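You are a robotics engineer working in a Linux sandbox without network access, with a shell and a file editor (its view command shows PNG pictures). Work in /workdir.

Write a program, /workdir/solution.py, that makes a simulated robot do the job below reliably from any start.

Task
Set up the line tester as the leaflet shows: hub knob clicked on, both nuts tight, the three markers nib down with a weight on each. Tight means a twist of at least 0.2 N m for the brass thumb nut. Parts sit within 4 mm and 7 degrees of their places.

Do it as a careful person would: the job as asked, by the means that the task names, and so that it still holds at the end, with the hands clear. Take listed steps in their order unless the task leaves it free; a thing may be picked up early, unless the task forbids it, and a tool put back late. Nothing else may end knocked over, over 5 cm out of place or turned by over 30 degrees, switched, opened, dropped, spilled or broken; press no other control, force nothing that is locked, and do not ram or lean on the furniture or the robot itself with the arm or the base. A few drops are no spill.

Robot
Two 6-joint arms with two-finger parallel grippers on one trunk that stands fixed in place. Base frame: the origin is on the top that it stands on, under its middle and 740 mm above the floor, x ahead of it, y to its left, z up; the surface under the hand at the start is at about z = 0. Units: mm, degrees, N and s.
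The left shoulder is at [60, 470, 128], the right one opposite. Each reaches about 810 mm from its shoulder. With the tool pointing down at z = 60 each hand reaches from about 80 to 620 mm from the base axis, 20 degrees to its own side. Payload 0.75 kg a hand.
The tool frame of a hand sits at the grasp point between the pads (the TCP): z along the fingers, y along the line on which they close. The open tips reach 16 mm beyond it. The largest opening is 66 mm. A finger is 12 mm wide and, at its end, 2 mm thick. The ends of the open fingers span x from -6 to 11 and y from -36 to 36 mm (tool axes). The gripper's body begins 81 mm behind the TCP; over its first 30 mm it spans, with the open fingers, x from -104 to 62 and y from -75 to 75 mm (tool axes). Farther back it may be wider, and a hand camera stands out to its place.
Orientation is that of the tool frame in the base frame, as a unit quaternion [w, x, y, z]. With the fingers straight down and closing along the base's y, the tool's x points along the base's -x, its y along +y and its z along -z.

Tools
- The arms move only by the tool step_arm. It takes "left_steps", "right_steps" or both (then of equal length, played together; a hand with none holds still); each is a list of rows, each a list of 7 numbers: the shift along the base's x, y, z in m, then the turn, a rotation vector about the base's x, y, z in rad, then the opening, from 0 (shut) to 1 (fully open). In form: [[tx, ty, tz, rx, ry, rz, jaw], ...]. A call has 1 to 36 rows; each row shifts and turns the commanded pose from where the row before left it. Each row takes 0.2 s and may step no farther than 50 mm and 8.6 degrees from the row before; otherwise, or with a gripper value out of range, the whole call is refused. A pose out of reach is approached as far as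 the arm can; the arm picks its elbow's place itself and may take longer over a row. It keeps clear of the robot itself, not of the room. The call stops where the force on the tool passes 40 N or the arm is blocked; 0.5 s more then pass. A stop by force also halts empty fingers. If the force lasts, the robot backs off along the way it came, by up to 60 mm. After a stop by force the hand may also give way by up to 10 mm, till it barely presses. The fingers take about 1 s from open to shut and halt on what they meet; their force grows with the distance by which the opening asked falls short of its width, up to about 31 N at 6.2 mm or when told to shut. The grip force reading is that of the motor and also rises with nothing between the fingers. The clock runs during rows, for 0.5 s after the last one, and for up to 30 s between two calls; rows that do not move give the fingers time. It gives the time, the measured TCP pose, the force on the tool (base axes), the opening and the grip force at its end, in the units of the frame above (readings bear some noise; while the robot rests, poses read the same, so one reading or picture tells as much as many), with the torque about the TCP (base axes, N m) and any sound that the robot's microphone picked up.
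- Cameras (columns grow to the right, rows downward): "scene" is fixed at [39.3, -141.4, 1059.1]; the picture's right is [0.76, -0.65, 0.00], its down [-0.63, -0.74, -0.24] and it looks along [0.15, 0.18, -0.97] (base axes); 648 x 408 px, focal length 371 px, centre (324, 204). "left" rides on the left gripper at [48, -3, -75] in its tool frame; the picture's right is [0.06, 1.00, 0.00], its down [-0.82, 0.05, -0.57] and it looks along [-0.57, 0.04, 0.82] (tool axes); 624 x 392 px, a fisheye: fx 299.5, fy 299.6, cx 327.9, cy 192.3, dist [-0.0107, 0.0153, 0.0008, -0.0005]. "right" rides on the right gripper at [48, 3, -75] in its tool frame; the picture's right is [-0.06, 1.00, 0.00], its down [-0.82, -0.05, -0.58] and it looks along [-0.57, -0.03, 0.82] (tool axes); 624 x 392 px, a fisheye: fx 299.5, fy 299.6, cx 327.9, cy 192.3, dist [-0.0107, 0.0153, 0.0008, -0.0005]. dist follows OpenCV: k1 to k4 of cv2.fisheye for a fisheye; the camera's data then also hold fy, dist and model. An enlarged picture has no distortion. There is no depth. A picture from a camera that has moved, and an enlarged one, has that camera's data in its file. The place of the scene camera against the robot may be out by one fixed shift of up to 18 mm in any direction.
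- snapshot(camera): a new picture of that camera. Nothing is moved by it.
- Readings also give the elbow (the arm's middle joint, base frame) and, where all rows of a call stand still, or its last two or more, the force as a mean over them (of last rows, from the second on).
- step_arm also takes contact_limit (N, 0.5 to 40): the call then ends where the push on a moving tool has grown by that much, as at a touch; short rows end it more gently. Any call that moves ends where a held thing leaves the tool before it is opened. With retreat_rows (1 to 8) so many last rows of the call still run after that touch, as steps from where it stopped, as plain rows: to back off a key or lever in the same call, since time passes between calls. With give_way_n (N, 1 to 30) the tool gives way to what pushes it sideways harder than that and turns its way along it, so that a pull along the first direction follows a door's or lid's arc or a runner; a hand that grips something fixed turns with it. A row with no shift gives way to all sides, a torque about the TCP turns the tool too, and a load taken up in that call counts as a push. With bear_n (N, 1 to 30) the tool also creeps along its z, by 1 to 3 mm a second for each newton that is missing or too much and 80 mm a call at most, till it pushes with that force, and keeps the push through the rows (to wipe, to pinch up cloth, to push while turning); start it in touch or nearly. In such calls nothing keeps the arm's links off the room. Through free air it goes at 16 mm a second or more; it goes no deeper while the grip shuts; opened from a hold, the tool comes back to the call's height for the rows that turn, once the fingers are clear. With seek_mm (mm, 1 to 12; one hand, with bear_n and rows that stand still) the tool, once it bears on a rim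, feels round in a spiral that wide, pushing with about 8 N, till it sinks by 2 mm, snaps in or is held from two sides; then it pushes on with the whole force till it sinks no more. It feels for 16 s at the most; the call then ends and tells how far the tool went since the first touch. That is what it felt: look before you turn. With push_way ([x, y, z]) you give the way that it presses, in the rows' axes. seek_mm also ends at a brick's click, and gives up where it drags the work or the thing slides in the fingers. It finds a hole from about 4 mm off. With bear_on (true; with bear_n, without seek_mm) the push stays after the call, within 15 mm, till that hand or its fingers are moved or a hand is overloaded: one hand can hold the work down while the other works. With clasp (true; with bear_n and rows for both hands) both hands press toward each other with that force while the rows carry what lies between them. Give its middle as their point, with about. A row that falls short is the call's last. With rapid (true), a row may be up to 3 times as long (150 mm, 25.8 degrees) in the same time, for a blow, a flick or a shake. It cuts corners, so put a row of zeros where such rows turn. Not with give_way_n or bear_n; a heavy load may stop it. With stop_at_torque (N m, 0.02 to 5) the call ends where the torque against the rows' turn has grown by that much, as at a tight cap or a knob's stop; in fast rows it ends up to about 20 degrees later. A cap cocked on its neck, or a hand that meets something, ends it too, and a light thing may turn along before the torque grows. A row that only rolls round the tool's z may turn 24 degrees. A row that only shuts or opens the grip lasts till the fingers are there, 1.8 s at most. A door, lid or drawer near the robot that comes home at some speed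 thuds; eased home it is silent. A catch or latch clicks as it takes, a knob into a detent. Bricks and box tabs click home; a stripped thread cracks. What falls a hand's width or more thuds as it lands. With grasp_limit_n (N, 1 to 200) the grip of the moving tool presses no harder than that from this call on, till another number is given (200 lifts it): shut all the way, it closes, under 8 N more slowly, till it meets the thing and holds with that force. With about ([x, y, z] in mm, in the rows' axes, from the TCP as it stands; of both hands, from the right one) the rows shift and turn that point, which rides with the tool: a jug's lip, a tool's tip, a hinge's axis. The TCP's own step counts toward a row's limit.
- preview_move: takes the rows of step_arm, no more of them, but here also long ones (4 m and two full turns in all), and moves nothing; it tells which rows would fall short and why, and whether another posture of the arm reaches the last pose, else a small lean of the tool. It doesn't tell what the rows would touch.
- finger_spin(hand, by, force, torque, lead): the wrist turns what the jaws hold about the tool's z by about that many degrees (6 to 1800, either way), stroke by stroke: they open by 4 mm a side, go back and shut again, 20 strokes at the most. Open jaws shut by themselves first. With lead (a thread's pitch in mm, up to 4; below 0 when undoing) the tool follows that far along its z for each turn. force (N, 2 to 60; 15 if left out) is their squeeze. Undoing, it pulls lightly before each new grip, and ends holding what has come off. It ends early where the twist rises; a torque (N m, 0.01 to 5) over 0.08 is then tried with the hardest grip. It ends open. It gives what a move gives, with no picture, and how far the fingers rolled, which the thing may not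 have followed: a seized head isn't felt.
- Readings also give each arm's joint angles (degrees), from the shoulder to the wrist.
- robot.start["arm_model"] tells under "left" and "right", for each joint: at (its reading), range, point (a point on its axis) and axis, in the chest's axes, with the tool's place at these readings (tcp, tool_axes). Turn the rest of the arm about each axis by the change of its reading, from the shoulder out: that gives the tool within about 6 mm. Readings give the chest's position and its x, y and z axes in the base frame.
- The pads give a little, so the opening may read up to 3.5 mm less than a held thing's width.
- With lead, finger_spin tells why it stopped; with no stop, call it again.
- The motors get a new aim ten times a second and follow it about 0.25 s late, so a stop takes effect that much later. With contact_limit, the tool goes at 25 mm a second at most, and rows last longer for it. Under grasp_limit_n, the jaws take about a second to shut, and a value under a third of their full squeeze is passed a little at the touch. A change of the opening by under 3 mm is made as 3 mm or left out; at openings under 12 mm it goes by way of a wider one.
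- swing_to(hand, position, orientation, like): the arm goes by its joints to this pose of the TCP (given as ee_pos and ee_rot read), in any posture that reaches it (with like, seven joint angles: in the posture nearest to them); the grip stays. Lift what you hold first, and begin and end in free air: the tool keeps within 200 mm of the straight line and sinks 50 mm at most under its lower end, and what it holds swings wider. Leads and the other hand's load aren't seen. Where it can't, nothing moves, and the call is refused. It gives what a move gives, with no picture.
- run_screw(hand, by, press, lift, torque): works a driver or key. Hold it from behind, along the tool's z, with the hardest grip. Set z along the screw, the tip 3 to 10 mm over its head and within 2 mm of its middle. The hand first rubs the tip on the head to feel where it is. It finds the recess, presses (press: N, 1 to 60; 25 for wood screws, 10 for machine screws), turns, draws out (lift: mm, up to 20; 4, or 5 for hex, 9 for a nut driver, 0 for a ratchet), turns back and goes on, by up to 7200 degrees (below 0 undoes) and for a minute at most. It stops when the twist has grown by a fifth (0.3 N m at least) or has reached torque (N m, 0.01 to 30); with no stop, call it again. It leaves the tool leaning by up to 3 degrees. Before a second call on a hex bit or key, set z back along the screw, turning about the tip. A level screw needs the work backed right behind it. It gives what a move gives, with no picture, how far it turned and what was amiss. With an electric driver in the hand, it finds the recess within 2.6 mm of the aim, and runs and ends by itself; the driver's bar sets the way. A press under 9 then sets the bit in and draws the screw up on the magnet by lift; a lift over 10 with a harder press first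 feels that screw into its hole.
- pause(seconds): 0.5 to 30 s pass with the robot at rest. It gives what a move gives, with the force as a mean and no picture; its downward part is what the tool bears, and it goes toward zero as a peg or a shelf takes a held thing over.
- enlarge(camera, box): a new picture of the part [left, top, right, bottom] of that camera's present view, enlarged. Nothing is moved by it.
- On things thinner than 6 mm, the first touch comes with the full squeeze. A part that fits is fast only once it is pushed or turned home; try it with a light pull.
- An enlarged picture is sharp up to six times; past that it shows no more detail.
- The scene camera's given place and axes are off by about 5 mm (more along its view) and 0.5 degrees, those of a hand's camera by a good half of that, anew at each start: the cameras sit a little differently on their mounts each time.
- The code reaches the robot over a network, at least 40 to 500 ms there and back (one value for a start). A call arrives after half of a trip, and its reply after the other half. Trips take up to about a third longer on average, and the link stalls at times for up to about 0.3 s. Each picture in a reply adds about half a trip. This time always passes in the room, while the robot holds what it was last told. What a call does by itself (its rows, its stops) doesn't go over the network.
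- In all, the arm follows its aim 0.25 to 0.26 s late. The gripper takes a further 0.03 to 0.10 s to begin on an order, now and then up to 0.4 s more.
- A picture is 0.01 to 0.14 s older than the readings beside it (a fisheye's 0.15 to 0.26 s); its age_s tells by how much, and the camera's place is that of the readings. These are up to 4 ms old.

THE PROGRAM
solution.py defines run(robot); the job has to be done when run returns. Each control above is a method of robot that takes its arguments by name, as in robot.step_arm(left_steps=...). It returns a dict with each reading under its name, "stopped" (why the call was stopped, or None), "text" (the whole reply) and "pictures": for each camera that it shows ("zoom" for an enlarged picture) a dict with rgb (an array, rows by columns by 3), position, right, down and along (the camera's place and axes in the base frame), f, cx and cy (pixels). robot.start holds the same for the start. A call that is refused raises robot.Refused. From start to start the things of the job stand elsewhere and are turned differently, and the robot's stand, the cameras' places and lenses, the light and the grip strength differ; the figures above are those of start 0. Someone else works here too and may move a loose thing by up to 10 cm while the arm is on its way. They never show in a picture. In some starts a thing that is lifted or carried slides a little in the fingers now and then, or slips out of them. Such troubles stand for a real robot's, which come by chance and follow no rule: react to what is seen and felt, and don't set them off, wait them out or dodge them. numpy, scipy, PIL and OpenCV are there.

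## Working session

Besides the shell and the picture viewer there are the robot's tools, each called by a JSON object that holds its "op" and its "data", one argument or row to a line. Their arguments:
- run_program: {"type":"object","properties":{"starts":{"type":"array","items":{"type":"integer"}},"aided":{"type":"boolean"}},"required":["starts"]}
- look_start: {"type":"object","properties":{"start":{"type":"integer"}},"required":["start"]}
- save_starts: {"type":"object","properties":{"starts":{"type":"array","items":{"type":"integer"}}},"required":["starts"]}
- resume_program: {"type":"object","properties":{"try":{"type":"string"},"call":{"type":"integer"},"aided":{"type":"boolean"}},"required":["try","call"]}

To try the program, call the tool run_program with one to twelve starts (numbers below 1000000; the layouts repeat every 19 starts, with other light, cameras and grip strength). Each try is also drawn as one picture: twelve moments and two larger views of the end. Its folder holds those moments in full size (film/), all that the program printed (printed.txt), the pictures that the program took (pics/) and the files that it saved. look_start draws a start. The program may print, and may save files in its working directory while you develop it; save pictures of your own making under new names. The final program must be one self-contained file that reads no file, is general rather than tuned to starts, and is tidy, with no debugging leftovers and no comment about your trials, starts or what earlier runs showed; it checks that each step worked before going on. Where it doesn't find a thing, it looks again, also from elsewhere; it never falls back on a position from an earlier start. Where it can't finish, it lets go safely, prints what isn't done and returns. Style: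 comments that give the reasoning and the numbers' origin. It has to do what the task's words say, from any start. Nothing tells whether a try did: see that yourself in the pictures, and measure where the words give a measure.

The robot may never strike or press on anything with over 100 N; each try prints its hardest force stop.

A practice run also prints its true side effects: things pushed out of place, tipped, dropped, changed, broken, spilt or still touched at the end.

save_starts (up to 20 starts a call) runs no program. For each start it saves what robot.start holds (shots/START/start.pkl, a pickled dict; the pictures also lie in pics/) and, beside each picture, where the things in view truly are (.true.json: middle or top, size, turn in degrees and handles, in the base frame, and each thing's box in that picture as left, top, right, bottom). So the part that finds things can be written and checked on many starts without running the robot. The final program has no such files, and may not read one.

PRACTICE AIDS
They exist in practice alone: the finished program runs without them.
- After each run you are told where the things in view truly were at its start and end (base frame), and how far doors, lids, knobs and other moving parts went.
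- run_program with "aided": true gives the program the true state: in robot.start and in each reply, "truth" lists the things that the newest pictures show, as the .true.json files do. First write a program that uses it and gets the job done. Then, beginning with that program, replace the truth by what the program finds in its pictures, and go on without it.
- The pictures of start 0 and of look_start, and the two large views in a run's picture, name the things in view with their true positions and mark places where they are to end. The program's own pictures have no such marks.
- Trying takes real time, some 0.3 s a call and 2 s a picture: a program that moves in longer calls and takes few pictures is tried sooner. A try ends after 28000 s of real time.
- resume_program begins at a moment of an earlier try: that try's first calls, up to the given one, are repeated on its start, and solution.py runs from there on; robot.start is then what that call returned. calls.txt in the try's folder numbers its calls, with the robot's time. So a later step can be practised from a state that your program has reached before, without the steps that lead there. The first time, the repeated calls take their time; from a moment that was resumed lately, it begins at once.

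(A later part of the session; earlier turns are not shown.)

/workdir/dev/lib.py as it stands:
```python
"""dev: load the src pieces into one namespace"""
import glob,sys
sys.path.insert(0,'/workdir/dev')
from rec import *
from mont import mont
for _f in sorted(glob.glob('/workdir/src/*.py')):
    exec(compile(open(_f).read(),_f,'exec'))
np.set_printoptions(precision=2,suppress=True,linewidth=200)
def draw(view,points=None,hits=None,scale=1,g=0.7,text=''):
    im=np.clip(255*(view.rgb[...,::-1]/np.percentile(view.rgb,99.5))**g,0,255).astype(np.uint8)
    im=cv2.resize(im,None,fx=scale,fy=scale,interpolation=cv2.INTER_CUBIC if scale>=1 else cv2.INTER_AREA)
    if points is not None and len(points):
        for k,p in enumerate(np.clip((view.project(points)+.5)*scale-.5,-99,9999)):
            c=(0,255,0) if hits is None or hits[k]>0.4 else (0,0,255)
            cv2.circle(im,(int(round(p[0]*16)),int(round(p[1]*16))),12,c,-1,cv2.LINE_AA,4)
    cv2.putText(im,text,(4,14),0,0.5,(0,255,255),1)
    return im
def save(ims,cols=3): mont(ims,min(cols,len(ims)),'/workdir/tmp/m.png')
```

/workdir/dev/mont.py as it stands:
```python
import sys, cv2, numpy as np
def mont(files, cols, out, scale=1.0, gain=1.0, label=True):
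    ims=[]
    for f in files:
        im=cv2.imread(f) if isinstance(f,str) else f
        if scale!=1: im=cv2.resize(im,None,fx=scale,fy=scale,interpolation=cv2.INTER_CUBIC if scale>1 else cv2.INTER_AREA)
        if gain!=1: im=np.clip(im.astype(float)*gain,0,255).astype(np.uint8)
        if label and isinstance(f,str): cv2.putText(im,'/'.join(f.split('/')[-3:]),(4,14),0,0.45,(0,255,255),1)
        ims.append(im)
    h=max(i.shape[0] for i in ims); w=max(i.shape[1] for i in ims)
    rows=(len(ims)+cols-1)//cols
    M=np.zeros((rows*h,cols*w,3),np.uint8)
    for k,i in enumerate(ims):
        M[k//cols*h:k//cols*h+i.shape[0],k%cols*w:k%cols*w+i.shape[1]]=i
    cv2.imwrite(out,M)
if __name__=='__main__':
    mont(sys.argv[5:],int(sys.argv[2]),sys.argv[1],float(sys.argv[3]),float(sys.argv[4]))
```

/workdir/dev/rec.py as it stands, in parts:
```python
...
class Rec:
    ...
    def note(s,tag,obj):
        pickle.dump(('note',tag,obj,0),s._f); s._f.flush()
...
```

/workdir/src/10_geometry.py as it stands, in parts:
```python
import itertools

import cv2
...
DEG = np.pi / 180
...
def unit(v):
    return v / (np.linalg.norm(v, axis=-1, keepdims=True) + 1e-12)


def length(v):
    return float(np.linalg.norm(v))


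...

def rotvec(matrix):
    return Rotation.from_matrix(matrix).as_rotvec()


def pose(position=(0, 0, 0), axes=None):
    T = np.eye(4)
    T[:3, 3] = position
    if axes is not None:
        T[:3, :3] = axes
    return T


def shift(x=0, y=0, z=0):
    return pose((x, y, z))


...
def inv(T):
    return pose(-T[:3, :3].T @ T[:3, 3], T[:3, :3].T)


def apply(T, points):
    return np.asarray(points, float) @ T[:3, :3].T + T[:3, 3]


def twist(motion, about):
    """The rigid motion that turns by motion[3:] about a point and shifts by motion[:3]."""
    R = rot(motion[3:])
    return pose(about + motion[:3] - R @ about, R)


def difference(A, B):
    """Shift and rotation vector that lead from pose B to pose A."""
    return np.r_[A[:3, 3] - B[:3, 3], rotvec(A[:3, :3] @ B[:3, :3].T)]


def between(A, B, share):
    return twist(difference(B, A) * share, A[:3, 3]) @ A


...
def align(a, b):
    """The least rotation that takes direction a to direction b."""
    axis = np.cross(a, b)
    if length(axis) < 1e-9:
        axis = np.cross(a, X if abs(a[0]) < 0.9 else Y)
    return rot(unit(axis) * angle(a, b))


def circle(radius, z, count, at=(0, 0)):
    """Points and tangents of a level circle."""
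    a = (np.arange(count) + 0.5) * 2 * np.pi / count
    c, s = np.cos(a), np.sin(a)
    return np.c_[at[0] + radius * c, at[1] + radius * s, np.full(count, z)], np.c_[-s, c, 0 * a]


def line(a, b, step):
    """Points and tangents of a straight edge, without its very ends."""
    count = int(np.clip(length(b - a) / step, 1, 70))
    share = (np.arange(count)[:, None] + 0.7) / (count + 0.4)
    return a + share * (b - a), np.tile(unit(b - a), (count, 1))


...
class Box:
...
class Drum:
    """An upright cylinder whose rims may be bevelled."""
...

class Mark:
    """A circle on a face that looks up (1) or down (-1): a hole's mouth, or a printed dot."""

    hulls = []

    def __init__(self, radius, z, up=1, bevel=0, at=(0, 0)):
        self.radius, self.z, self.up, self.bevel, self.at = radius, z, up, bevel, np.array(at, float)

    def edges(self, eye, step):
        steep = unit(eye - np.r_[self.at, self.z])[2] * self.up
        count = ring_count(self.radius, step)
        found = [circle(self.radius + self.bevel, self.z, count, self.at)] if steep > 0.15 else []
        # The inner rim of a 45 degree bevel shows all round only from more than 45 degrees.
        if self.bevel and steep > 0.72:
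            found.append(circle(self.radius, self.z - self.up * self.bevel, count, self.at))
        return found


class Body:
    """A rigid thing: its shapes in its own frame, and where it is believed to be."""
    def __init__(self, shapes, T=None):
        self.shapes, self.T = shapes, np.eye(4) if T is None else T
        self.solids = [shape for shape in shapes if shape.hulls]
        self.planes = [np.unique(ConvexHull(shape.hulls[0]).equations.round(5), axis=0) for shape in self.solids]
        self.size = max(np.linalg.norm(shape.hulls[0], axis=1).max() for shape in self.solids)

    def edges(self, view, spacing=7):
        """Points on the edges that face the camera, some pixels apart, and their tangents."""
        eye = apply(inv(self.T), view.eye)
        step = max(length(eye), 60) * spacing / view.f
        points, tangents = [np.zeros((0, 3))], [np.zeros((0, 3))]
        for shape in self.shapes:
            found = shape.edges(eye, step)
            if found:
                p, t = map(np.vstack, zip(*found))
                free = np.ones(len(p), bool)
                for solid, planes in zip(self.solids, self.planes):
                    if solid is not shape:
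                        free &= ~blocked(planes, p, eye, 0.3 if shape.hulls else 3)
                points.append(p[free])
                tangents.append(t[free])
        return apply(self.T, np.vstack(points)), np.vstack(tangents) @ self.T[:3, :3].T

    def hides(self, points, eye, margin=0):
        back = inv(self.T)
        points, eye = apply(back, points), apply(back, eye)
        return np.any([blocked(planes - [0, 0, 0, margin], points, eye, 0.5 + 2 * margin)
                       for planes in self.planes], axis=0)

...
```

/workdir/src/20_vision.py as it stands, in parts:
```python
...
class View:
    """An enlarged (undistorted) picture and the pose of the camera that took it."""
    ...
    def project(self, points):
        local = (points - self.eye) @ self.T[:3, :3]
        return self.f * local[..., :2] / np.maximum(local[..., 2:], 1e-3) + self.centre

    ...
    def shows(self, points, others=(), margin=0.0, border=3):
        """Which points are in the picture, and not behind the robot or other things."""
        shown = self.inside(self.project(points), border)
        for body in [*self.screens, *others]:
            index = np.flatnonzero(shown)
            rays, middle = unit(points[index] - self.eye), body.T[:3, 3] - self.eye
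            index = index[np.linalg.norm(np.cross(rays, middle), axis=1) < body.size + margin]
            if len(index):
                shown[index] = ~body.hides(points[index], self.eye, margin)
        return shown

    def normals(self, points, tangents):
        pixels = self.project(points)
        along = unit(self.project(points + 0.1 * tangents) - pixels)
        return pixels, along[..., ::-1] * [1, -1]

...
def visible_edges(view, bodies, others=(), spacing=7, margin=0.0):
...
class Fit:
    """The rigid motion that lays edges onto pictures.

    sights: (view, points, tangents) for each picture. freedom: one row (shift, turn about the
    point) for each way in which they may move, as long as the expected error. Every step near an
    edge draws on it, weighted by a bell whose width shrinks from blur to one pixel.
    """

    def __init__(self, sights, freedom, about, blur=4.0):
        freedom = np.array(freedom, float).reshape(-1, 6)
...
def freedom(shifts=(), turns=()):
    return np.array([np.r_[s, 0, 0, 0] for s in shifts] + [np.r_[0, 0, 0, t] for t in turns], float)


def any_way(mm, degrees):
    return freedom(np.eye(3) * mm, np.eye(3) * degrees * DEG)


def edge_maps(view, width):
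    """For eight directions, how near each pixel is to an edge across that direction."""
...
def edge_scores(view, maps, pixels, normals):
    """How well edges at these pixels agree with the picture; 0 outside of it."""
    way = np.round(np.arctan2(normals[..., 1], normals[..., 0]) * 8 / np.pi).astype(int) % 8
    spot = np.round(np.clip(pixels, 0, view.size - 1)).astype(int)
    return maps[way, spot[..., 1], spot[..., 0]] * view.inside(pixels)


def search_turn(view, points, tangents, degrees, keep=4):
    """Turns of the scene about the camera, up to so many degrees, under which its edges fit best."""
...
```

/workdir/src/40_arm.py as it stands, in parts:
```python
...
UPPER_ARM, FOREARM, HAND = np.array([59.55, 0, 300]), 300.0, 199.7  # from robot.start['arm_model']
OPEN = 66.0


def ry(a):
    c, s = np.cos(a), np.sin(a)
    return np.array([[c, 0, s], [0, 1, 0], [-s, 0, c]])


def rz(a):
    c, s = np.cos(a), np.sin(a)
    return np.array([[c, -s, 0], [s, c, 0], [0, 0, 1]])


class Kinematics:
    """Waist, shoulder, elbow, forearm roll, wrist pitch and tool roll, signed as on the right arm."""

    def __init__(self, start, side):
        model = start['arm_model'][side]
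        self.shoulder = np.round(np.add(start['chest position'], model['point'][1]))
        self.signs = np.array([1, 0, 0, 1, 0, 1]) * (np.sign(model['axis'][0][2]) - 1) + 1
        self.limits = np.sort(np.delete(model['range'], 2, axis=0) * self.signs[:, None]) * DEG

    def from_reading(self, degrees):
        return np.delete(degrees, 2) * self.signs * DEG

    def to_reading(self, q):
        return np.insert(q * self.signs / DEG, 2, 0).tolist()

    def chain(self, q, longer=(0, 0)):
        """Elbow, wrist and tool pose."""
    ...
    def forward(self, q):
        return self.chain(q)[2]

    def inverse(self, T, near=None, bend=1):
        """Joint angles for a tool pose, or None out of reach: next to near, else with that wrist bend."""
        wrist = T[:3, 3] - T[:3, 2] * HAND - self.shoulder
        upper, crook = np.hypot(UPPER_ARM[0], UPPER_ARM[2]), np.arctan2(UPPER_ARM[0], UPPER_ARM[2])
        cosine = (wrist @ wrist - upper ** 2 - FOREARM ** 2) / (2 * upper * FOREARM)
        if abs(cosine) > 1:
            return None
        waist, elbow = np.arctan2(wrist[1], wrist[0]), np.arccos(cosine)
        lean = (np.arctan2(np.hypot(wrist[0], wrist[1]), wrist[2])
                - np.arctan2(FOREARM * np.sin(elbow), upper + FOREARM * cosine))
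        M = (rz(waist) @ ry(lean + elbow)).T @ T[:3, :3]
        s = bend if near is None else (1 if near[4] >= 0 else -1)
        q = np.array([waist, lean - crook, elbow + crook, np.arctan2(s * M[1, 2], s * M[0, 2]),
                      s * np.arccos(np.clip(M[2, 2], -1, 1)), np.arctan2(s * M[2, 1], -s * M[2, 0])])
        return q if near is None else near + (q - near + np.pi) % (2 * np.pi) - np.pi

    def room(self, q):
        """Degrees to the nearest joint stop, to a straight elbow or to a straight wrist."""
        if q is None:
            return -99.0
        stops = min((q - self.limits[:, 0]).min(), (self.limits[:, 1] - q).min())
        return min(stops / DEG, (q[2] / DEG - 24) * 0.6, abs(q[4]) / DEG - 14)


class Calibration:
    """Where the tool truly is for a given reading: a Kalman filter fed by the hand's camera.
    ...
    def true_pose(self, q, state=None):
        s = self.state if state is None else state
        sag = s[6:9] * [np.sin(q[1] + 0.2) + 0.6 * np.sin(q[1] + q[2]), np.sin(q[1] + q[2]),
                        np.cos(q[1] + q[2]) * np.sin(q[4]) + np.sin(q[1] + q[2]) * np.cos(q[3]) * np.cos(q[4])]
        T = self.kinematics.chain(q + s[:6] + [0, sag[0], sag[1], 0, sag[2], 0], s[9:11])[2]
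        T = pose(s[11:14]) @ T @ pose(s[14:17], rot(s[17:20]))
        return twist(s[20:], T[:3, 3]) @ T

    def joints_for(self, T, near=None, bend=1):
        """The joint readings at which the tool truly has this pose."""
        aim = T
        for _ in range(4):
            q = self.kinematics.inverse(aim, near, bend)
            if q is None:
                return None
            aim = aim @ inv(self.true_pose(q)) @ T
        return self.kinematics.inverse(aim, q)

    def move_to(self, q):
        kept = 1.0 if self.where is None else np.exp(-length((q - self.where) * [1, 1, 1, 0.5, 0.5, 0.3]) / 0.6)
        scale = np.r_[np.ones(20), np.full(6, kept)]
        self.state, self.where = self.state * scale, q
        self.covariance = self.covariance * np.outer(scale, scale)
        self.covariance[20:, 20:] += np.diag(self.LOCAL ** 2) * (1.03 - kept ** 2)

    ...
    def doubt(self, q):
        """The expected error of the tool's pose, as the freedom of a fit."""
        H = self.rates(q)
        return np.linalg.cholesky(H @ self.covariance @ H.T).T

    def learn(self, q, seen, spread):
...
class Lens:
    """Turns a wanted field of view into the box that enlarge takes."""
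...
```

View /workdir/tmp/m.png

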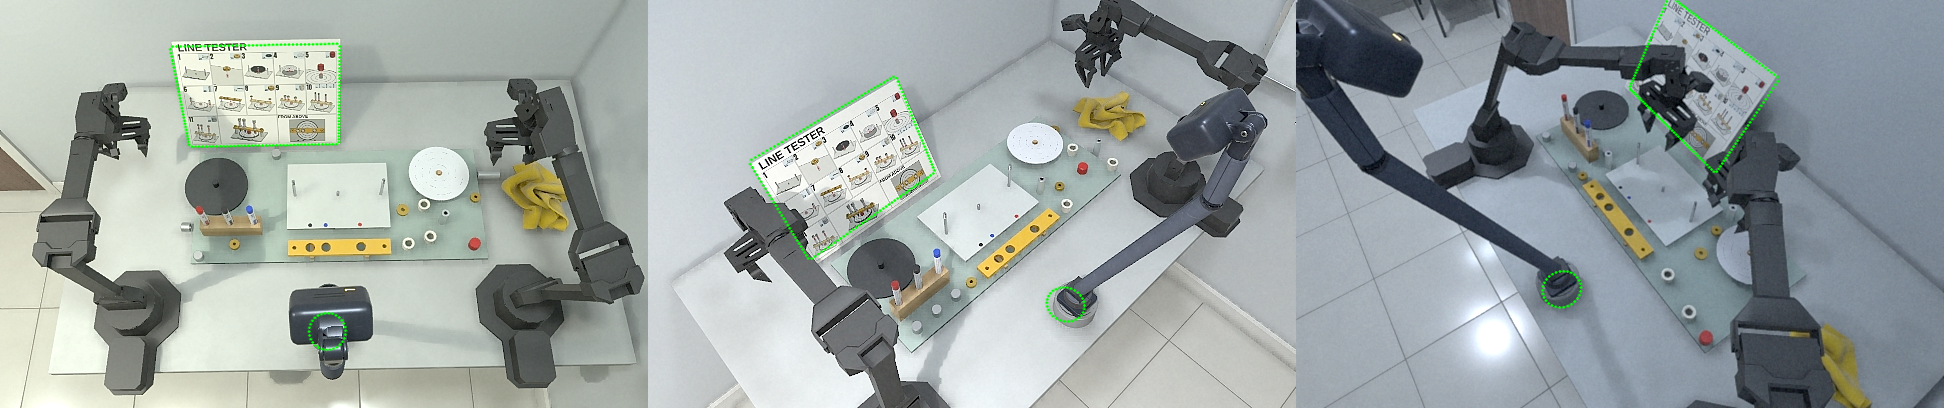

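```bash
cd /workdir && python - <<'E'
import re
p='src/10_geometry.py'; s=open(p).read()
s=s.replace('''def rotvec(matrix):''','''def ry(a):
    c, s = np.cos(a), np.sin(a)
    return np.array([[c, 0, s], [0, 1, 0], [-s, 0, c]])


def rz(a):
    c, s = np.cos(a), np.sin(a)
    return np.array([[c, -s, 0], [s, c, 0], [0, 0, 1]])


def rotvec(matrix):''')
s=s.replace('''class Mark:''','''class Hull:
    """A convex solid that is only ever in the way: its edges are not looked for."""

    def __init__(self, corners):
        self.hulls = [np.array(corners, float)]
        self.faces = ConvexHull(self.hulls[0]).equations

    def edges(self, eye, step):
        return []

    def distance(self, points):
        return (points @ self.faces[:, :3].T + self.faces[:, 3]).max(1)


class Mark:''')
s=s.replace('''        self.size = max(np.linalg.norm(shape.hulls[0], axis=1).max() for shape in self.solids)
''','''        self.corners = np.vstack([shape.hulls[0] for shape in self.solids])
        self.middle = (self.corners.min(0) + self.corners.max(0)) / 2
        self.size = np.linalg.norm(self.corners - self.middle, axis=1).max()

    @property
    def centre(self):
        return apply(self.T, self.middle)

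    def at(self, T):
        """The same thing in another place."""
        twin = copy.copy(self)
        twin.T = T
        return twin
''')
s=s.replace("import itertools\n","import copy\nimport functools\nimport itertools\n")
s=s.replace("step = max(length(eye), 60)","step = max(length(eye - self.middle), 60)")
open(p,'w').write(s)
p='src/20_vision.py'; s=open(p).read()
s=s.replace("body.T[:3, 3] - self.eye","body.centre - self.eye")
open(p,'w').write(s)
p='src/40_arm.py'; s=open(p).read()
a=s.index('def ry(a)'); b=s.index('class Kinematics')
s=s[:a]+s[b:]
s=s.replace("OPEN = 66.0\n","")
s=s.replace('''    def inverse(self, T, near=None, bend=1):
        """Joint angles for a tool pose, or None out of reach: next to near, else with that wrist bend."""''','''    def inverse(self, T, near=None):
        """Joint angles for a tool pose, or None out of reach. The wrist is always bent the same way."""''')
s=s.replace('''        s = bend if near is None else (1 if near[4] >= 0 else -1)
        q = np.array([waist, lean - crook, elbow + crook, np.arctan2(s * M[1, 2], s * M[0, 2]),
                      s * np.arccos(np.clip(M[2, 2], -1, 1)), np.arctan2(s * M[2, 1], -s * M[2, 0])])''','''        q = np.array([waist, lean - crook, elbow + crook, np.arctan2(M[1, 2], M[0, 2]),
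                      np.arccos(np.clip(M[2, 2], -1, 1)), np.arctan2(M[2, 1], -M[2, 0])])''')
s=s.replace('''    def joints_for(self, T, near=None, bend=1):
        """The joint readings at which the tool truly has this pose."""
        aim = T
        for _ in range(4):
            q = self.kinematics.inverse(aim, near, bend)''','''    def joints_for(self, T, near=None, rounds=3):
        """The joint readings at which the tool truly has this pose, or None out of reach."""
        aim = T
        for _ in range(rounds):
            q = self.kinematics.inverse(aim, near)''')
s=s.replace("abs(q[4]) / DEG - 14","q[4] / DEG - 14")
open(p,'w').write(s)
E
cat > src/30_kit.py <<'E'
# ---------------------------------------------------------------------------
# The kit. Its sizes were measured in close-ups, to about 0.3 mm. The tester's frame lies on the
# bench under the spindle, with the coloured dots toward -x. A part's frame lies in the middle of
# its foot, with z up as the leaflet has it mounted.
# ---------------------------------------------------------------------------

BOARD_TOP, PLATE_TOP, SPINDLE_TOP, POST_TOP = 9, 21, 41, 109
POSTS, HOLES, DOT_X = (-114, 114), (74, 34, -55), -86

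BOARD = Body([Box((-179.7, -380, 0), (139.7, 380, BOARD_TOP))])
PLATE = Body([Box((-94.6, -134.7, BOARD_TOP), (94.6, 134.7, PLATE_TOP)),
              Drum(4, PLATE_TOP, SPINDLE_TOP, (0, 1.5), foot_seen=False),
              *[Drum(4, PLATE_TOP, POST_TOP, (0, 1), (0, y), foot_seen=False) for y in POSTS],
              *[Mark(5.3, PLATE_TOP, at=(DOT_X, y)) for y in HOLES]])
HOLDERS = [Body([Box((-107, 198, BOARD_TOP), (-73, 352, 64), seen=False)]),  # the markers' block
           Body([Drum(30, BOARD_TOP, 39, at=(50, -270), seen=False),  # the card's stand and its peg
                 Drum(6, 39, 47, at=(50, -270), seen=False)]),
           Body([Box((-176, y - 7, BOARD_TOP), (-124, y + 7, 19), seen=False) for y in (-70, 70)])]  # bridge rests
KEEP_OFF = [Body([Hull([(x, y, z) for x, z in ((163, 0), (298, 282), (330, 0)) for y in (-20, 412)])]),  # leaflet
            Body([Hull(np.vstack([circle(r, z, 12, (-20, -560))[0] for r, z in ((118, 0), (85, 55))]))])]  # cloth

# How a part may be found resting: (tilt of its axis in degrees, height over what is under it,
# number of headings to try). 26 degrees is a part with one side on the board's edge.
STANDS = [(0, 0, 1)]
TUMBLES = [(0, 0, 1), (26, 0, 8), (90, 0, 16), (180, 0, 1)]


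class Kind(Body):
    """A sort of part. It is gripped across width, at one of the heights in grips."""

    def __init__(self, name, colour, shapes, width, grips, stances, seldom=(), count=1):
        super().__init__(shapes)
        self.name, self.colour, self.count = name, colour, count
        self.width, self.grips, self.stances, self.seldom = width, grips, stances, seldom
        self.height, self.middle = self.corners[:, 2].max(), self.middle * Z
        self.kind, self.mounted = self, False


RING = Kind('bearing ring', 'yellow', [Drum(16, 0, 8), Mark(4.5, 8, 1, 1), Mark(4.5, 0, -1, 1)],
            32, (8, 9.5), [(0, 0, 1), (26, 0, 12)], [(50, 0, 12), (90, 0, 16)])
TURNTABLE = Kind('turntable', 'grey', [Drum(85, 0, 8, foot_seen=False), Drum(8, 8, 30, (0, 1.5), foot_seen=False)],
                 16, (19,), STANDS, [(5, 0, 12), (10, 0, 12)])
CARD = Kind('card', 'grey', [Drum(80, 0, 2, foot_seen=False), Mark(8.75, 2)],
            2, (), [(0, 30, 1)], [(0, 0, 1), (8, 0, 12), (16, 0, 12)])
KNOB = Kind('hub knob', 'red', [Drum(14, 0, 24, (0, 1.5)), Mark(8.2, 0, -1, 1)], 28, (14,), TUMBLES)
SLEEVE = Kind('sleeve', 'grey', [Drum(10, 0, 58), Mark(4.5, 58, 1, 1), Mark(4.5, 0, -1, 1)],
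              20, (44, 30), [(0, 0, 1), (90, 0, 15)], [(78, 0, 24)], count=2)
BRIDGE = Kind('bridge', 'yellow', [Box((-20, -130, 0), (20, 130, 12)),
                                   *[Mark(11.9, 12, 1, 1, (0, y)) for y in HOLES],
                                   *[Mark(4.75, 12, 1, 1, (0, y)) for y in POSTS]],
              40, (5,), [(0, 10, 1)], [(0, 0, 120), (0, 10, 120)])
NUT = Kind('nut', 'yellow', [Drum(13, 4, 16), Drum(8, 0, 4), Mark(4.3, 16), Mark(4.3, 0, -1)],
           26, (10,), TUMBLES, count=2)
BUSH = Kind('bush', 'grey', [Drum(15, 12, 28), Drum(11.5, 0, 12), Mark(8.5, 28, 1, 2), Mark(8.5, 0, -1)],
            30, (21,), TUMBLES, count=3)
MARKERS = [Kind(colour + ' marker', colour, [Drum(8, 122, 138, (0, 1)), Drum(8, 18, 122), Drum(3, 0, 18, seen=False)],
                16, (120,), [(0, 4, 1)], [(90, 0, 60), (82, 0, 60)]) for colour in ('black', 'blue', 'red')]
WEIGHT = Kind('weight', 'grey', [Drum(12.5, 13, 22, (0, 1.5)), Drum(12.5, 0, 13), Mark(8.4, 0, -1, 1)],
              25, (12,), TUMBLES, count=3)
KINDS = [RING, TURNTABLE, CARD, KNOB, SLEEVE, BRIDGE, NUT, BUSH, *MARKERS, WEIGHT]
E
cat > src/45_hand.py <<'E'
# ---------------------------------------------------------------------------
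# The hand: its shape, its moves and its camera.
# ---------------------------------------------------------------------------

OPEN = 66.0
# Sections through a finger, measured with the other hand's camera: z, the span of x, and the
# inner and outer face counted from half the opening.
FINGER = np.array([(15.6, -1.5, 8.5, 0, 1.7), (-4.4, -8.7, 11.8, 0.5, 12.2), (-38, -20, 17, 3, 21),
                   (-50, -27, 27, 3, 23), (-78, -19, 19, 3, 23)])
# The fingers' rail, its drive, the two cameras and the wrist.
PALM = [Box((-20, -75, -108), (20, 75, -80)), Box((0, -30, -108), (38, 30, -80)),
        Box((43, -13, -95), (63, 13, -70)), Box((-104, -22, -140), (-55, 22, -92)),
        Box((-33, -33, -230), (33, 33, -108))]
PAD = np.array([2.5, 0, 9])  # where on the pads a part's axis is to lie


class Trouble(Exception):
    """A step did not go as planned. It is tried again after a fresh look at the bench."""


@functools.lru_cache(None)
def gripper(opening):
    """The gripper as solids, to tell what it hides."""
    sections = [[(x, opening / 2 + y, z) for x in (x0 - 1, x1 + 1) for y in (y0 - 0.5, y1 + 1)]
                for z, x0, x1, y0, y1 in FINGER + [1, 0, 0, 0, 0]]
    fingers = [Hull(np.array(a + b) * [1, side, 1]) for a, b in zip(sections, sections[1:]) for side in (-1, 1)]
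    return Body(fingers + [PALM[0], *PALM[3:]])


@functools.lru_cache(None)
def gripper_skin(opening):
    """Points on the gripper, and the room that each wants: none at the tips, 7 mm at the palm."""
    points = []
    for z in (15.6, 12, 8, 4, 0, -4.4, -10, -16, -23, -30, -38, -44, -50, -60, -70):
        x0, x1, y0, y1 = (np.interp(-z, -FINGER[:, 0], FINGER[:, k]) for k in range(1, 5))
        points += [(x, side * (opening / 2 + y), z) for x in np.linspace(x0, x1, 3 if z > 0 else 5)
                   for y in (y0, y1) for side in (-1, 1)]
    for box in PALM:
        grid = np.array(list(itertools.product(*(np.linspace(a, b, int((b - a) / 22) + 2)
                                                 for a, b in zip(box.low, box.high)))))
        points += grid[box.distance(grid) > -1].tolist()
    points = np.array(points)
    return points, np.interp(-points[:, 2], (-16, 10, 80), (0, 1, 7))


def eased(count):
    return (1 - np.cos(np.arange(1, count + 1) * np.pi / count)) / 2


def droop(q):
    """How far the arm's own weight turns each joint past its command (command against reading)."""
    forearm = q[1] + q[2]
    return DEG * np.array([0, 0.8 * np.sin(q[1] + 0.2) + 0.5 * np.sin(forearm) + 0.1, 0.4 * np.sin(forearm),
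                           -0.7 * np.sin(forearm) * np.sin(q[3]) * np.sin(q[4]),
                           0.7 * (np.cos(forearm) * np.sin(q[4]) + np.sin(forearm) * np.cos(q[3]) * np.cos(q[4])), 0])


class Hand:
    """One arm. q is what its joints read, and T where its tool then truly is."""

    DRAG = np.array([0.18, 0.6, 0.28, 0.2, 0.2, 0.2]) * DEG  # friction stops a joint this far short
    REST = np.array([0, -18, 92, 0, 100, 0]) * DEG  # folded up beside the board, the tool 300 mm high

    def __init__(self, robot, side):
        self.robot, self.side = robot, side
        self.kinematics = Kinematics(robot.start, side)
        self.calibration = Calibration(self.kinematics)
        self.q = self.kinematics.from_reading(robot.start[side + '_joint angles'])
        self.read(robot.start)
        picture = robot.start['pictures'][side]
        self.lens = Lens(picture)
        self.mount = self.given_mount = inv(self.kinematics.forward(self.q)) @ View(picture).T
        self.jaw, self.trim = OPEN, np.zeros(6)
        self.part = self.hold = None  # what is in the fingers, and its pose in the tool's frame
        self.lose_track()

    @property
    def T(self):
        return self.calibration.true_pose(self.q)

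    def read(self, reply):
        axes = Rotation.from_quat(np.roll(reply[self.side + '_ee_rot'], -1)).as_matrix()
        q = self.kinematics.inverse(pose(reply[self.side + '_ee_pos'], axes),
                                    self.kinematics.from_reading(reply[self.side + '_joint angles']))
        self.q = self.q if q is None else q
        self.width = reply[self.side + '_grip_width']
        return reply

    def lose_track(self):
        """After a stop or a move of the robot's own, its command is known only from the readings."""
        self.wanted, self.heading, self.in_step = self.q, np.zeros(6), False
        self.command = self.kinematics.forward(self.q - droop(self.q))

    def get_in_step(self):
        """Rows are relative; swing_to is the one call that sets the command outright."""
        if not self.in_step:
            try:
                self.read(self.robot.swing_to(
                    hand=self.side, position=self.command[:3, 3].tolist(), like=self.kinematics.to_reading(self.q),
                    orientation=np.roll(Rotation.from_matrix(self.command[:3, :3]).as_quat(), 1).tolist()))
                self.in_step = True
            except self.robot.Refused:
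                pass  # the estimate is good to a few mm, which the next approach takes up

    def play(self, rows, **options):
        for k in range(0, len(rows), 36):
            steps = [[*map(float, row), self.jaw / OPEN] for row in rows[k:k + 36]]
            reply = self.read(self.robot.step_arm(**{self.side + '_steps': steps}, **options))
            if reply['stopped'] or 'out of reach' in reply['text']:
                self.lose_track()
                raise Trouble(f'the {self.side} arm stopped: {reply["stopped"] or "out of reach"}')
        return reply

    def follow(self, postures, still=1):
        """Goes through the postures, one a row, with the command set ahead by droop and friction."""
        rows = []
        for q in postures:
            self.heading = np.clip(self.heading + (q - self.wanted) / (0.1 * DEG), -1, 1)
            command = self.kinematics.forward(q - droop(q) + self.heading * self.DRAG + self.trim)
            step = difference(command, self.command)
            count = int(max(length(step[:3]) / 48, length(step[3:]) / (8.4 * DEG))) + 1
            rows += [step * [1e-3, 1e-3, 1e-3, 1, 1, 1] / count] * count
            self.wanted, self.command = q, command
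        return self.play(rows + [np.zeros(6)] * still)

    def swing(self, a, b, pace=22):
        """Postures from a to b, on average about pace mm apart at the hand, slow at both ends."""
        span = length((b - a) * [450, 450, 350, 200, 200, 220])
        return [a + (b - a) * share for share in eased(int(span / pace) + 2)] if span > 0.5 else []

    def joints_for(self, T, near=None):
        q = self.calibration.joints_for(T, self.wanted if near is None else near)
        if self.kinematics.room(q) < -3:
            raise Trouble(f'a pose is out of the {self.side} arm\'s reach')
        return q

    def glide(self, T, pace=8, still=1):
        """Moves the tool straight to T."""
        start = self.calibration.true_pose(self.wanted)
        step = difference(T, start)
        count = int((length(step[:3]) + 150 * length(step[3:])) / pace) + 2
        return self.follow([self.joints_for(between(start, T, share)) for share in eased(count)], still)

    def approach(self, T, way=-Z):
        """Comes to T along way, and returns by how much the tool missed it.

        A joint with friction ends in the same place only if it comes from the same side. So each
        gets a short run-up in the sense in which it is to go on, and what it misses by is added
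        to its command from then on.
        """
        q = self.joints_for(T)
        run = q - self.joints_for(pose(-12 * way) @ T, q)
        run = np.where(run < 0, -1, 1) * np.maximum(np.abs(run), 1.5 * self.DRAG)
        self.follow(self.swing(self.wanted, q - run, 14) + [q - run * rest for rest in (1, 0.6, 0.3, 0.1, 0)], 2)
        self.trim = np.clip(self.trim + q - self.q, -2 * DEG, 2 * DEG)
        self.wanted = self.q
        return difference(self.T, T)

    def set_jaw(self, opening):
        self.jaw = float(np.clip(opening, 0, OPEN))
        return self.play([np.zeros(6)] * 2)

    def body(self):
        return gripper(round(self.width)).at(self.T)

    def links(self):
        """The upper arm and the forearm, as generous drums."""
        joints = [self.kinematics.shoulder, *self.kinematics.chain(self.q)[:2]]
        return [LINK.at(pose(a, align(Z, b - a))) for a, b in zip(joints, joints[1:])]

    def skin(self, q, opening):
        """Points on the gripper and in the forearm at a posture, and the room that each wants."""
        T = self.calibration.true_pose(q)
        points, room = gripper_skin(round(opening))
        forearm = np.linspace(self.kinematics.chain(q)[0], apply(T, -HAND * Z), 9)
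        return np.vstack([apply(T, points), forearm]), np.r_[room, np.full(9, 50)]

    def look(self, point=None, radius=0):
        """A picture of so many mm round a point, or a wide one of all that lies ahead of the fingers."""
        if point is None:
            box = self.lens.box(np.array([0, -0.32, 1]), 0.95)
        else:
            local = apply(inv(self.T @ self.mount), point)
            box = self.lens.box(local, np.clip(radius / max(local[2], 1), 0.17, 0.95))
        view = View(self.robot.enlarge(camera=self.side, box=box)['pictures']['zoom'])
        q = self.kinematics.inverse(view.T @ inv(self.given_mount), self.q)
        self.q = self.q if q is None else q
        self.calibration.move_to(self.q)
        return self.place(view)

    def place(self, view):
        view.T = self.T @ self.mount
        if self.part:
            self.part.T = self.T @ self.hold
        view.screens = [self.body()]
        return view

    def find_own_fingers(self):
        """The camera sits some mm off its given place; the fingertips' outline tells where."""
        sights = []
        for opening in (20, OPEN):
            self.set_jaw(opening)
            view = self.look(apply(self.T, 10 * Z), 52)
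            view.T = self.given_mount
            near, far = (np.array([x, self.width / 2 - 0.16, 15.6]) for x in (8.5, -1.5))
            outer = near + 1.7 * Y
            outline = [(near, far), (near, outer), (far, far + (-7.2, 2, -20)), (outer, outer + (3.3, 10.5, -20))]
            edges = [line(a * (1, side, 1), b * (1, side, 1), 1.2) for a, b in outline for side in (-1, 1)]
            sights.append((view, *map(np.vstack, zip(*edges))))
        fits = []
        for offset in itertools.product((-2.5, 0, 2.5), (-2.5, 0, 2.5), (-2, 2)):
            start = pose(self.given_mount[:3, :3] @ offset)
            fit = Fit([(v, apply(start, p), t) for v, p, t in sights], any_way(3, 0.1), self.given_mount[:3, 3], 7)
            fits.append((fit.share, fit.motion @ start))
        share, motion = max(fits, key=lambda entry: entry[0])
        if share > 0.7:
            self.mount = inv(motion) @ self.given_mount
        return share > 0.7


LINK = Body([Drum(55, -40, 340, seen=False)])
E
cat > src/50_bench.py <<'E'
# ---------------------------------------------------------------------------
# The bench: what stands where, and the ways of the hands over it.
# ---------------------------------------------------------------------------

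class Bench:
    def __init__(self, robot):
        self.robot = robot
        self.hands = [Hand(robot, side) for side in ('right', 'left')]
        self.lens = Lens(robot.start['pictures']['scene'])
        self.frame = None  # the tester's pose
        self.landmarks, self.holders, self.parts = [], [], []
        # The top itself, the mast over the base frame's origin, and the arms' feet.
        self.furniture = [Body([Box((-300, -900, -200), (900, 900, 0))]), Body([Drum(52, 0, 60), Drum(35, 60, 700)])]
        self.furniture += [Body([Drum(108, 0, 25), Drum(70, 25, 150)], pose(hand.kinematics.shoulder * [1, 1, 0]))
                           for hand in self.hands]

    def things(self, but=None):
        return [body for body in self.landmarks + self.holders + self.parts if body is not but]

    def obstacles(self, hand, but=None):
        other = self.hands[hand is self.hands[0]]
        return self.things(but) + self.furniture + [other.body(), *other.links()]

    def gaps(self, points, room, obstacles):
        """The least distance from the points to each obstacle that is within 30 mm or so."""
        gaps = [30.0]
        for body in obstacles:
            near = np.linalg.norm(points - body.centre, axis=1) < body.size + room + 30
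            if near.any():
                gaps.append((body.distance(points[near]) - room[near]).min())
        return np.array(gaps)

    def clearance(self, hand, q):
        points, room = hand.skin(q, hand.width if hand.part else max(hand.jaw, hand.width))
        if hand.part:
            load = apply(hand.calibration.true_pose(q) @ hand.hold, surface(hand.part.kind))
            points, room = np.vstack([points, load]), np.r_[room, np.zeros(len(load))]
        return self.gaps(points, room, self.obstacles(hand, hand.part)).min()

    def raised(self, hand, q, level):
        """The posture with the tool lifted to that level, and drawn in as far as reach demands."""
        T = hand.calibration.true_pose(q)
        if T[2, 3] < level:
            inward = unit((hand.kinematics.shoulder - T[:3, 3]) * [1, 1, 0])
            for pull in range(0, 200, 15):
                lifted = hand.calibration.joints_for(pose(pull * inward + (level - T[2, 3]) * Z) @ T, q, 1)
                if hand.kinematics.room(lifted) > 2:
                    return lifted
            return q - np.array([0, (level - T[2, 3]) / 400, 0, 0, 0, 0])
        return q

    def route(self, hand, goal):
        """The lowest way to a posture that keeps 20 mm from everything (less near its ends), and its shortfall."""
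        ends = [(hand.calibration.true_pose(q)[:3, 3], self.clearance(hand, q)) for q in (hand.wanted, goal)]
        best = None
        for level in (0, 110, 150, 190, 230, 270, 320, 370):
            stops = [hand.wanted, self.raised(hand, hand.wanted, level), self.raised(hand, goal, level), goal]
            way = [q for a, b in zip(stops, stops[1:]) for q in hand.swing(a, b)] or [goal]
            short = 0
            for q in way:
                here = hand.calibration.true_pose(q)[:3, 3]
                wanted = min(20, *(gap - 2 + 0.1 * length(here - end) for end, gap in ends))
                short = max(short, wanted - self.clearance(hand, q))
                if best and short >= best[1]:
                    break
            else:
                best = way, short
            if short == 0:
                break
        return best

    def travel(self, hand, goal):
        hand.get_in_step()
        way, short = self.route(hand, goal)
        if short > 10:
            raise Trouble(f'no free way for the {hand.side} arm')
        hand.follow(way, 3)

    def rest(self, hand):
        if length(hand.wanted - hand.REST) > 0.05:
            self.travel(hand, hand.REST)

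    def register(self, view, doubt):
        """Moves a view to where the board and the base plate fit it. Returns the fit."""
        given, best = view.T, None
        points, tangents = visible_edges(view, self.landmarks, self.holders + self.parts)
        if len(points) < 25:
            return None
        about, moves = doubt
        miss = np.sqrt(sum(np.mean(np.sum((view.project(apply(twist(move, about), points))
                                           - view.project(points)) ** 2, axis=1)) for move in moves))
        starts = search_turn(view, points, tangents, min(10, 3 * miss / view.f / DEG)) if miss > 6 else []
        screens = view.screens
        for start in [np.eye(4), *starts]:
            motion = start
            for blur in (np.clip(2 * miss, 2.5, 7), 2):
                view.T, view.screens = inv(motion) @ given, [body.at(inv(motion) @ body.T) for body in screens]
                sight = (view, *visible_edges(view, self.landmarks, self.holders + self.parts, margin=1))
                fit = Fit([sight], 3 * moves, about, blur)
                motion = motion @ fit.motion
            if best is None or fit.hits.sum() > best[0].hits.sum():
                best = fit, motion
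        fit, motion = best
        if fit.share < 0.4 or fit.hits.sum() < 20:
            fit, motion = None, np.eye(4)
        view.T, view.screens = inv(motion) @ given, [body.at(inv(motion) @ body.T) for body in screens]
        return fit

    def locate(self, hand, point=None, radius=0):
        """Takes a picture, and learns from the tester in it where the hand truly is."""
        view = hand.look(point, radius)
        fit = self.register(view, (hand.T[:3, 3], hand.calibration.doubt(hand.q)))
        if fit:
            hand.calibration.learn(hand.q, view.T @ inv(hand.mount), 2 * fit.spread)
        view.sure = fit is not None
        return hand.place(view)

    def find_tester(self, view):
        """Tries the board and the plate in every place within reach, facing the robot within 40 degrees."""
        edges = [line_ for body in (BOARD, PLATE) for line_ in body.shapes[0].edges(None, body.size / 16)]
        points, tangents = map(np.vstack, zip(*edges))
        maps = edge_maps(view, max(3, 11 * view.f / length(view.eye - 350 * X)))
        places = np.stack(np.meshgrid(np.arange(180, 560, 7), np.arange(-300, 300, 7), [0]), -1).reshape(-1, 1, 3)
        found = []
        for yaw in np.arange(-40, 40.1, 1.25) * DEG:
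            score = edge_scores(view, maps, *view.normals(places + points @ rz(yaw).T, tangents @ rz(yaw).T)).mean(1)
            found.append((score.max(), pose(places[score.argmax(), 0], rz(yaw))))
        fits = []
        for _, frame in sorted(found, key=lambda entry: -entry[0])[:5]:
            sight = (view, *visible_edges(view, [BOARD.at(frame), PLATE.at(frame)], spacing=4))
            fit = Fit([sight], freedom(np.eye(3) * 15, np.diag([0.7, 0.7, 2]) * DEG), frame[:3, 3], 3)
            moved = fit.motion @ frame
            fits.append((fit.share, pose(moved[:3, 3] * [1, 1, 0], rz(np.arctan2(moved[1, 0], moved[0, 0])))))
        share, self.frame = max(fits, key=lambda entry: entry[0])
        self.landmarks = [BOARD.at(self.frame), PLATE.at(self.frame)]
        self.holders = [body.at(self.frame) for body in HOLDERS + KEEP_OFF]
        return share

    def vantage(self, hand, point, distance, slope, swerve=0):
        """The posture from which the camera sees a point clear of the fingers, slope degrees from level."""
        toward = point - hand.kinematics.shoulder
        heading = rz(np.arctan2(toward[1], toward[0]) + swerve * DEG)
        eye = point - distance * (heading @ ry((90 + slope) * DEG))[:, 2]
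        axes = heading @ ry((100 + slope) * DEG)
        q = hand.calibration.joints_for(pose(eye - axes @ hand.mount[:3, 3], axes), rounds=1)
        return q if hand.kinematics.room(q) > 3 and self.clearance(hand, q) > 20 else None

    def scene_views(self):
        whole = View(self.robot.snapshot(camera='scene')['pictures']['scene'])
        given = whole.T
        arms = whole.screens = [body for hand in self.hands for body in (hand.body(), *hand.links())]
        if not self.register(whole, (self.frame[:3, 3], any_way(8, 0.4))):
            return []
        views = []
        for spot in itertools.product((-20,), (-330, -110, 110, 330), (0,)):
            local = apply(inv(whole.T) @ self.frame, spot)
            middle, half = whole.project(apply(self.frame, spot)), 210 * whole.f / local[2] * np.array([1.59, 1])
            box = np.clip([middle - half, middle + half], 0, whole.size)
            if np.all(box[1] - box[0] > 30):
                view = View(self.robot.enlarge(camera='scene', box=box.astype(int).ravel().tolist())['pictures']['zoom'])
                view.T, view.screens = whole.T @ inv(given) @ view.T, arms
                views.append(view)
        fit = Fit([(view, *visible_edges(view, self.landmarks, self.holders + self.parts)) for view in views],
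                  any_way(4, 0.3), self.frame[:3, 3], 2.5)
        for view in views:
            view.T = inv(fit.motion) @ view.T
        return views

    def hand_views(self, hand, spots):
        views = []
        for spot in spots:
            postures = (self.vantage(hand, spot, distance, slope) for slope in (80, 70, 60, 90, 50)
                        for distance in (390, 340))
            q = next((q for q in postures if q is not None), None)
            if q is not None:
                self.travel(hand, q)
                if hand.mount is hand.given_mount:
                    hand.find_own_fingers()
                if self.locate(hand).sure:
                    views.append(self.locate(hand, spot, 215))
        return views
E
cat > dev/trace.py <<'E'
"""dev only: instruments the program from outside"""
import time, functools, pickle, numpy as np
class Tr:
    f=None; rb=None; t0=time.time(); depth=0
def log(*a):
    if Tr.f is None: Tr.f=open('trace.txt','w')
    print('%4d %4d'%(Tr.rb.n if Tr.rb else 0,time.time()-Tr.t0),' '*Tr.depth,*a,file=Tr.f,flush=True)
def wrap(cls,name,after=None,before=None):
    fn=getattr(cls,name)
    @functools.wraps(fn)
    def w(*a,**k):
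        b=before(*a,**k) if before else None
        r=fn(*a,**k)
        if after: after(r,b,*a,**k)
        return r
    setattr(cls,name,w)
E
cat > solution.py <<'E'
import sys; sys.path.insert(0,'/workdir/dev')
from lib import *
import importlib.util
sp=importlib.util.spec_from_file_location('mytrace','/workdir/dev/trace.py'); tr=importlib.util.module_from_spec(sp); sp.loader.exec_module(tr)
log,wrap=tr.log,tr.wrap
S=np.array([1,1,1,1/DEG,1/DEG,1/DEG])
def run(robot):
    rb=tr.Tr.rb=Rec(robot)
    wrap(Bench,'register',lambda r,b,s,v,d: log('reg',r and (round(r.share,2),r.count),difference(v.T,b)*S),lambda s,v,d:v.T)
    wrap(Bench,'route',lambda r,b,s,h,g: log('route',h.side,len(r[0]),round(r[1],1)))
    wrap(Hand,'follow',lambda r,b,s,*a,**k: rb.note('ctl',(s.side,s.wanted,s.heading,s.trim,s.q)))
    wrap(Hand,'find_own_fingers',lambda r,b,s: log('fingers',r,difference(inv(s.given_mount)@s.mount,np.eye(4))*S))
    def vi(r,b,s,p): s.call=rb.n
    wrap(View,'__init__',vi)
    B=Bench(rb)
    for h in B.hands: B.rest(h)
    v=View(rb.snapshot(camera='scene')['pictures']['scene']); v.screens=[b for h in B.hands for b in (h.body(),*h.links())]
    log('tester',B.find_tester(v),B.frame[:3,3],rotvec(B.frame[:3,:3])/DEG)
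    views=[]
    for h,s in zip(B.hands,(-1,1)):
        views+=B.hand_views(h,[apply(B.frame,(x,y*s,0)) for x,y in ((-130,110),(90,110),(70,330),(-130,330))])
        if s<0 or 1:
            T=pose((330,250*s,230),rz(-s*.7)@ry(np.pi)); B.travel(h,h.joints_for(T))
            for k in range(3): log('appr',h.approach(T)*S)
            for dz in (8,20,50): 
                h.glide(shift(z=-dz)@T); log('down',difference(h.T,shift(z=-dz)@T)*S)
        B.rest(h)
    views+=B.scene_views()
    rb.note('survey',(B.frame,[(v.call,v.T,[(b.size,b.T) for b in v.screens]) for v in views]))
E
python -c "
import sys; sys.path.insert(0,'dev')
from lib import *
print(len(gripper_skin(40)[0]))"
```

```text
572
```

{"op": "run_program", "data": {
  "starts": [5,6],
  "aided": true
}}

```text
start 5: the program ran to its end; ended at 133 s after 58 calls; force stops 0; side effects: none; picture: runs/007_start5/film.png
truly, at the start (base frame, mm): bearing ring middle [315.0, -200.0, 13.0], turned 172.0 degrees; black turntable middle [395.0, 296.0, 24.0], turned 90.0 degrees; round test card middle [409.0, -300.0, 40.0], turned -90.0 degrees; spacer sleeve middle [282.0, -300.0, 38.0], turned 73.0 degrees; spacer sleeve middle [416.0, -440.0, 10.0], turned -1.0 degrees; yellow bridge middle [209.0, -30.0, 25.0], turned -90.0 degrees; guide bush middle [214.0, -205.0, 23.0], turned -90.0 degrees; black sample marker middle [268.0, 245.0, 82.0], turned -90.0 degrees; steel weight middle [485.0, 136.0, 20.0], turned -100.0 degrees; guide bush middle [321.0, -254.0, 23.0], turned -161.0 degrees; blue sample marker middle [268.0, 186.0, 82.0], turned -90.0 degrees; steel weight middle [277.0, 369.0, 12.0], turned -3.0 degrees; guide bush middle [232.0, -262.0, 23.0], turned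 26.0 degrees; red sample marker middle [268.0, 305.0, 82.0], turned -90.0 degrees; steel weight middle [194.0, 328.0, 20.0], turned 135.0 degrees; red hub knob middle [214.0, -375.0, 21.0], turned -90.0 degrees
truly, at the end (base frame, mm): bearing ring middle [315.0, -200.0, 13.0], turned 172.0 degrees; black turntable middle [395.0, 296.0, 24.0], turned 90.0 degrees; round test card middle [409.0, -300.0, 40.0], turned -90.0 degrees; spacer sleeve middle [282.0, -300.0, 38.0], turned 73.0 degrees; spacer sleeve middle [416.0, -440.0, 10.0], turned -1.0 degrees; yellow bridge middle [209.0, -30.0, 25.0], turned -90.0 degrees; guide bush middle [214.0, -205.0, 23.0], turned -90.0 degrees; black sample marker middle [268.0, 245.0, 82.0], turned -90.0 degrees; steel weight middle [485.0, 136.0, 20.0], turned -100.0 degrees; guide bush middle [321.0, -254.0, 23.0], turned -161.0 degrees; blue sample marker middle [268.0, 186.0, 82.0], turned -90.0 degrees; steel weight middle [277.0, 369.0, 12.0], turned -3.0 degrees; guide bush middle [232.0, -262.0, 23.0], turned 26.0 degrees; red sample marker middle [268.0, 305.0, 82.0], turned -90.0 degrees; steel weight middle [194.0, 328.0, 20.0], turned 135.0 degrees; red hub knob middle [214.0, -375.0, 21.0], turned -90.0 degrees

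start 6: the program ran to its end; ended at 126 s after 58 calls; force stops 0; side effects: none; picture: runs/007_start6/film.png
truly, at the start (base frame, mm): bearing ring middle [307.0, -301.0, 13.0], turned -11.0 degrees; black turntable middle [397.0, 398.0, 24.0], turned 81.0 degrees; round test card middle [409.0, -200.0, 40.0], turned -90.0 degrees; spacer sleeve middle [295.0, -120.0, 38.0], turned 89.0 degrees; spacer sleeve middle [532.0, -76.0, 10.0], turned 92.0 degrees; yellow bridge middle [209.0, 70.0, 25.0], turned -90.0 degrees; guide bush middle [553.0, -1.0, 14.0], turned 76.0 degrees; black sample marker middle [268.0, 345.0, 82.0], turned -90.0 degrees; steel weight middle [203.0, 356.0, 20.0], turned 158.0 degrees; guide bush middle [214.0, -162.0, 23.0], turned -90.0 degrees; blue sample marker middle [268.0, 285.0, 82.0], turned -90.0 degrees; steel weight middle [195.0, 296.0, 20.0], turned -25.0 degrees; guide bush middle [217.0, -229.0, 23.0], turned 11.0 degrees; red sample marker middle [268.0, 405.0, 82.0], turned -90.0 degrees; steel weight middle [278.0, 234.0, 20.0], turned 1.0 degrees; red hub knob middle [356.0, -287.0, 21.0], turned 3.0 degrees
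truly, at the end (base frame, mm): bearing ring middle [307.0, -301.0, 13.0], turned -11.0 degrees; black turntable middle [397.0, 398.0, 24.0], turned 81.0 degrees; round test card middle [409.0, -200.0, 40.0], turned -90.0 degrees; spacer sleeve middle [295.0, -120.0, 38.0], turned 89.0 degrees; spacer sleeve middle [532.0, -76.0, 10.0], turned 92.0 degrees; yellow bridge middle [209.0, 70.0, 25.0], turned -90.0 degrees; guide bush middle [553.0, -1.0, 14.0], turned 76.0 degrees; black sample marker middle [268.0, 345.0, 82.0], turned -90.0 degrees; steel weight middle [203.0, 356.0, 20.0], turned 158.0 degrees; guide bush middle [214.0, -162.0, 23.0], turned -90.0 degrees; blue sample marker middle [268.0, 285.0, 82.0], turned -90.0 degrees; steel weight middle [195.0, 296.0, 20.0], turned -25.0 degrees; guide bush middle [217.0, -229.0, 23.0], turned 11.0 degrees; red sample marker middle [268.0, 405.0, 82.0], turned -90.0 degrees; steel weight middle [278.0, 234.0, 20.0], turned 1.0 degrees; red hub knob middle [356.0, -287.0, 21.0], turned 3.0 degrees
```

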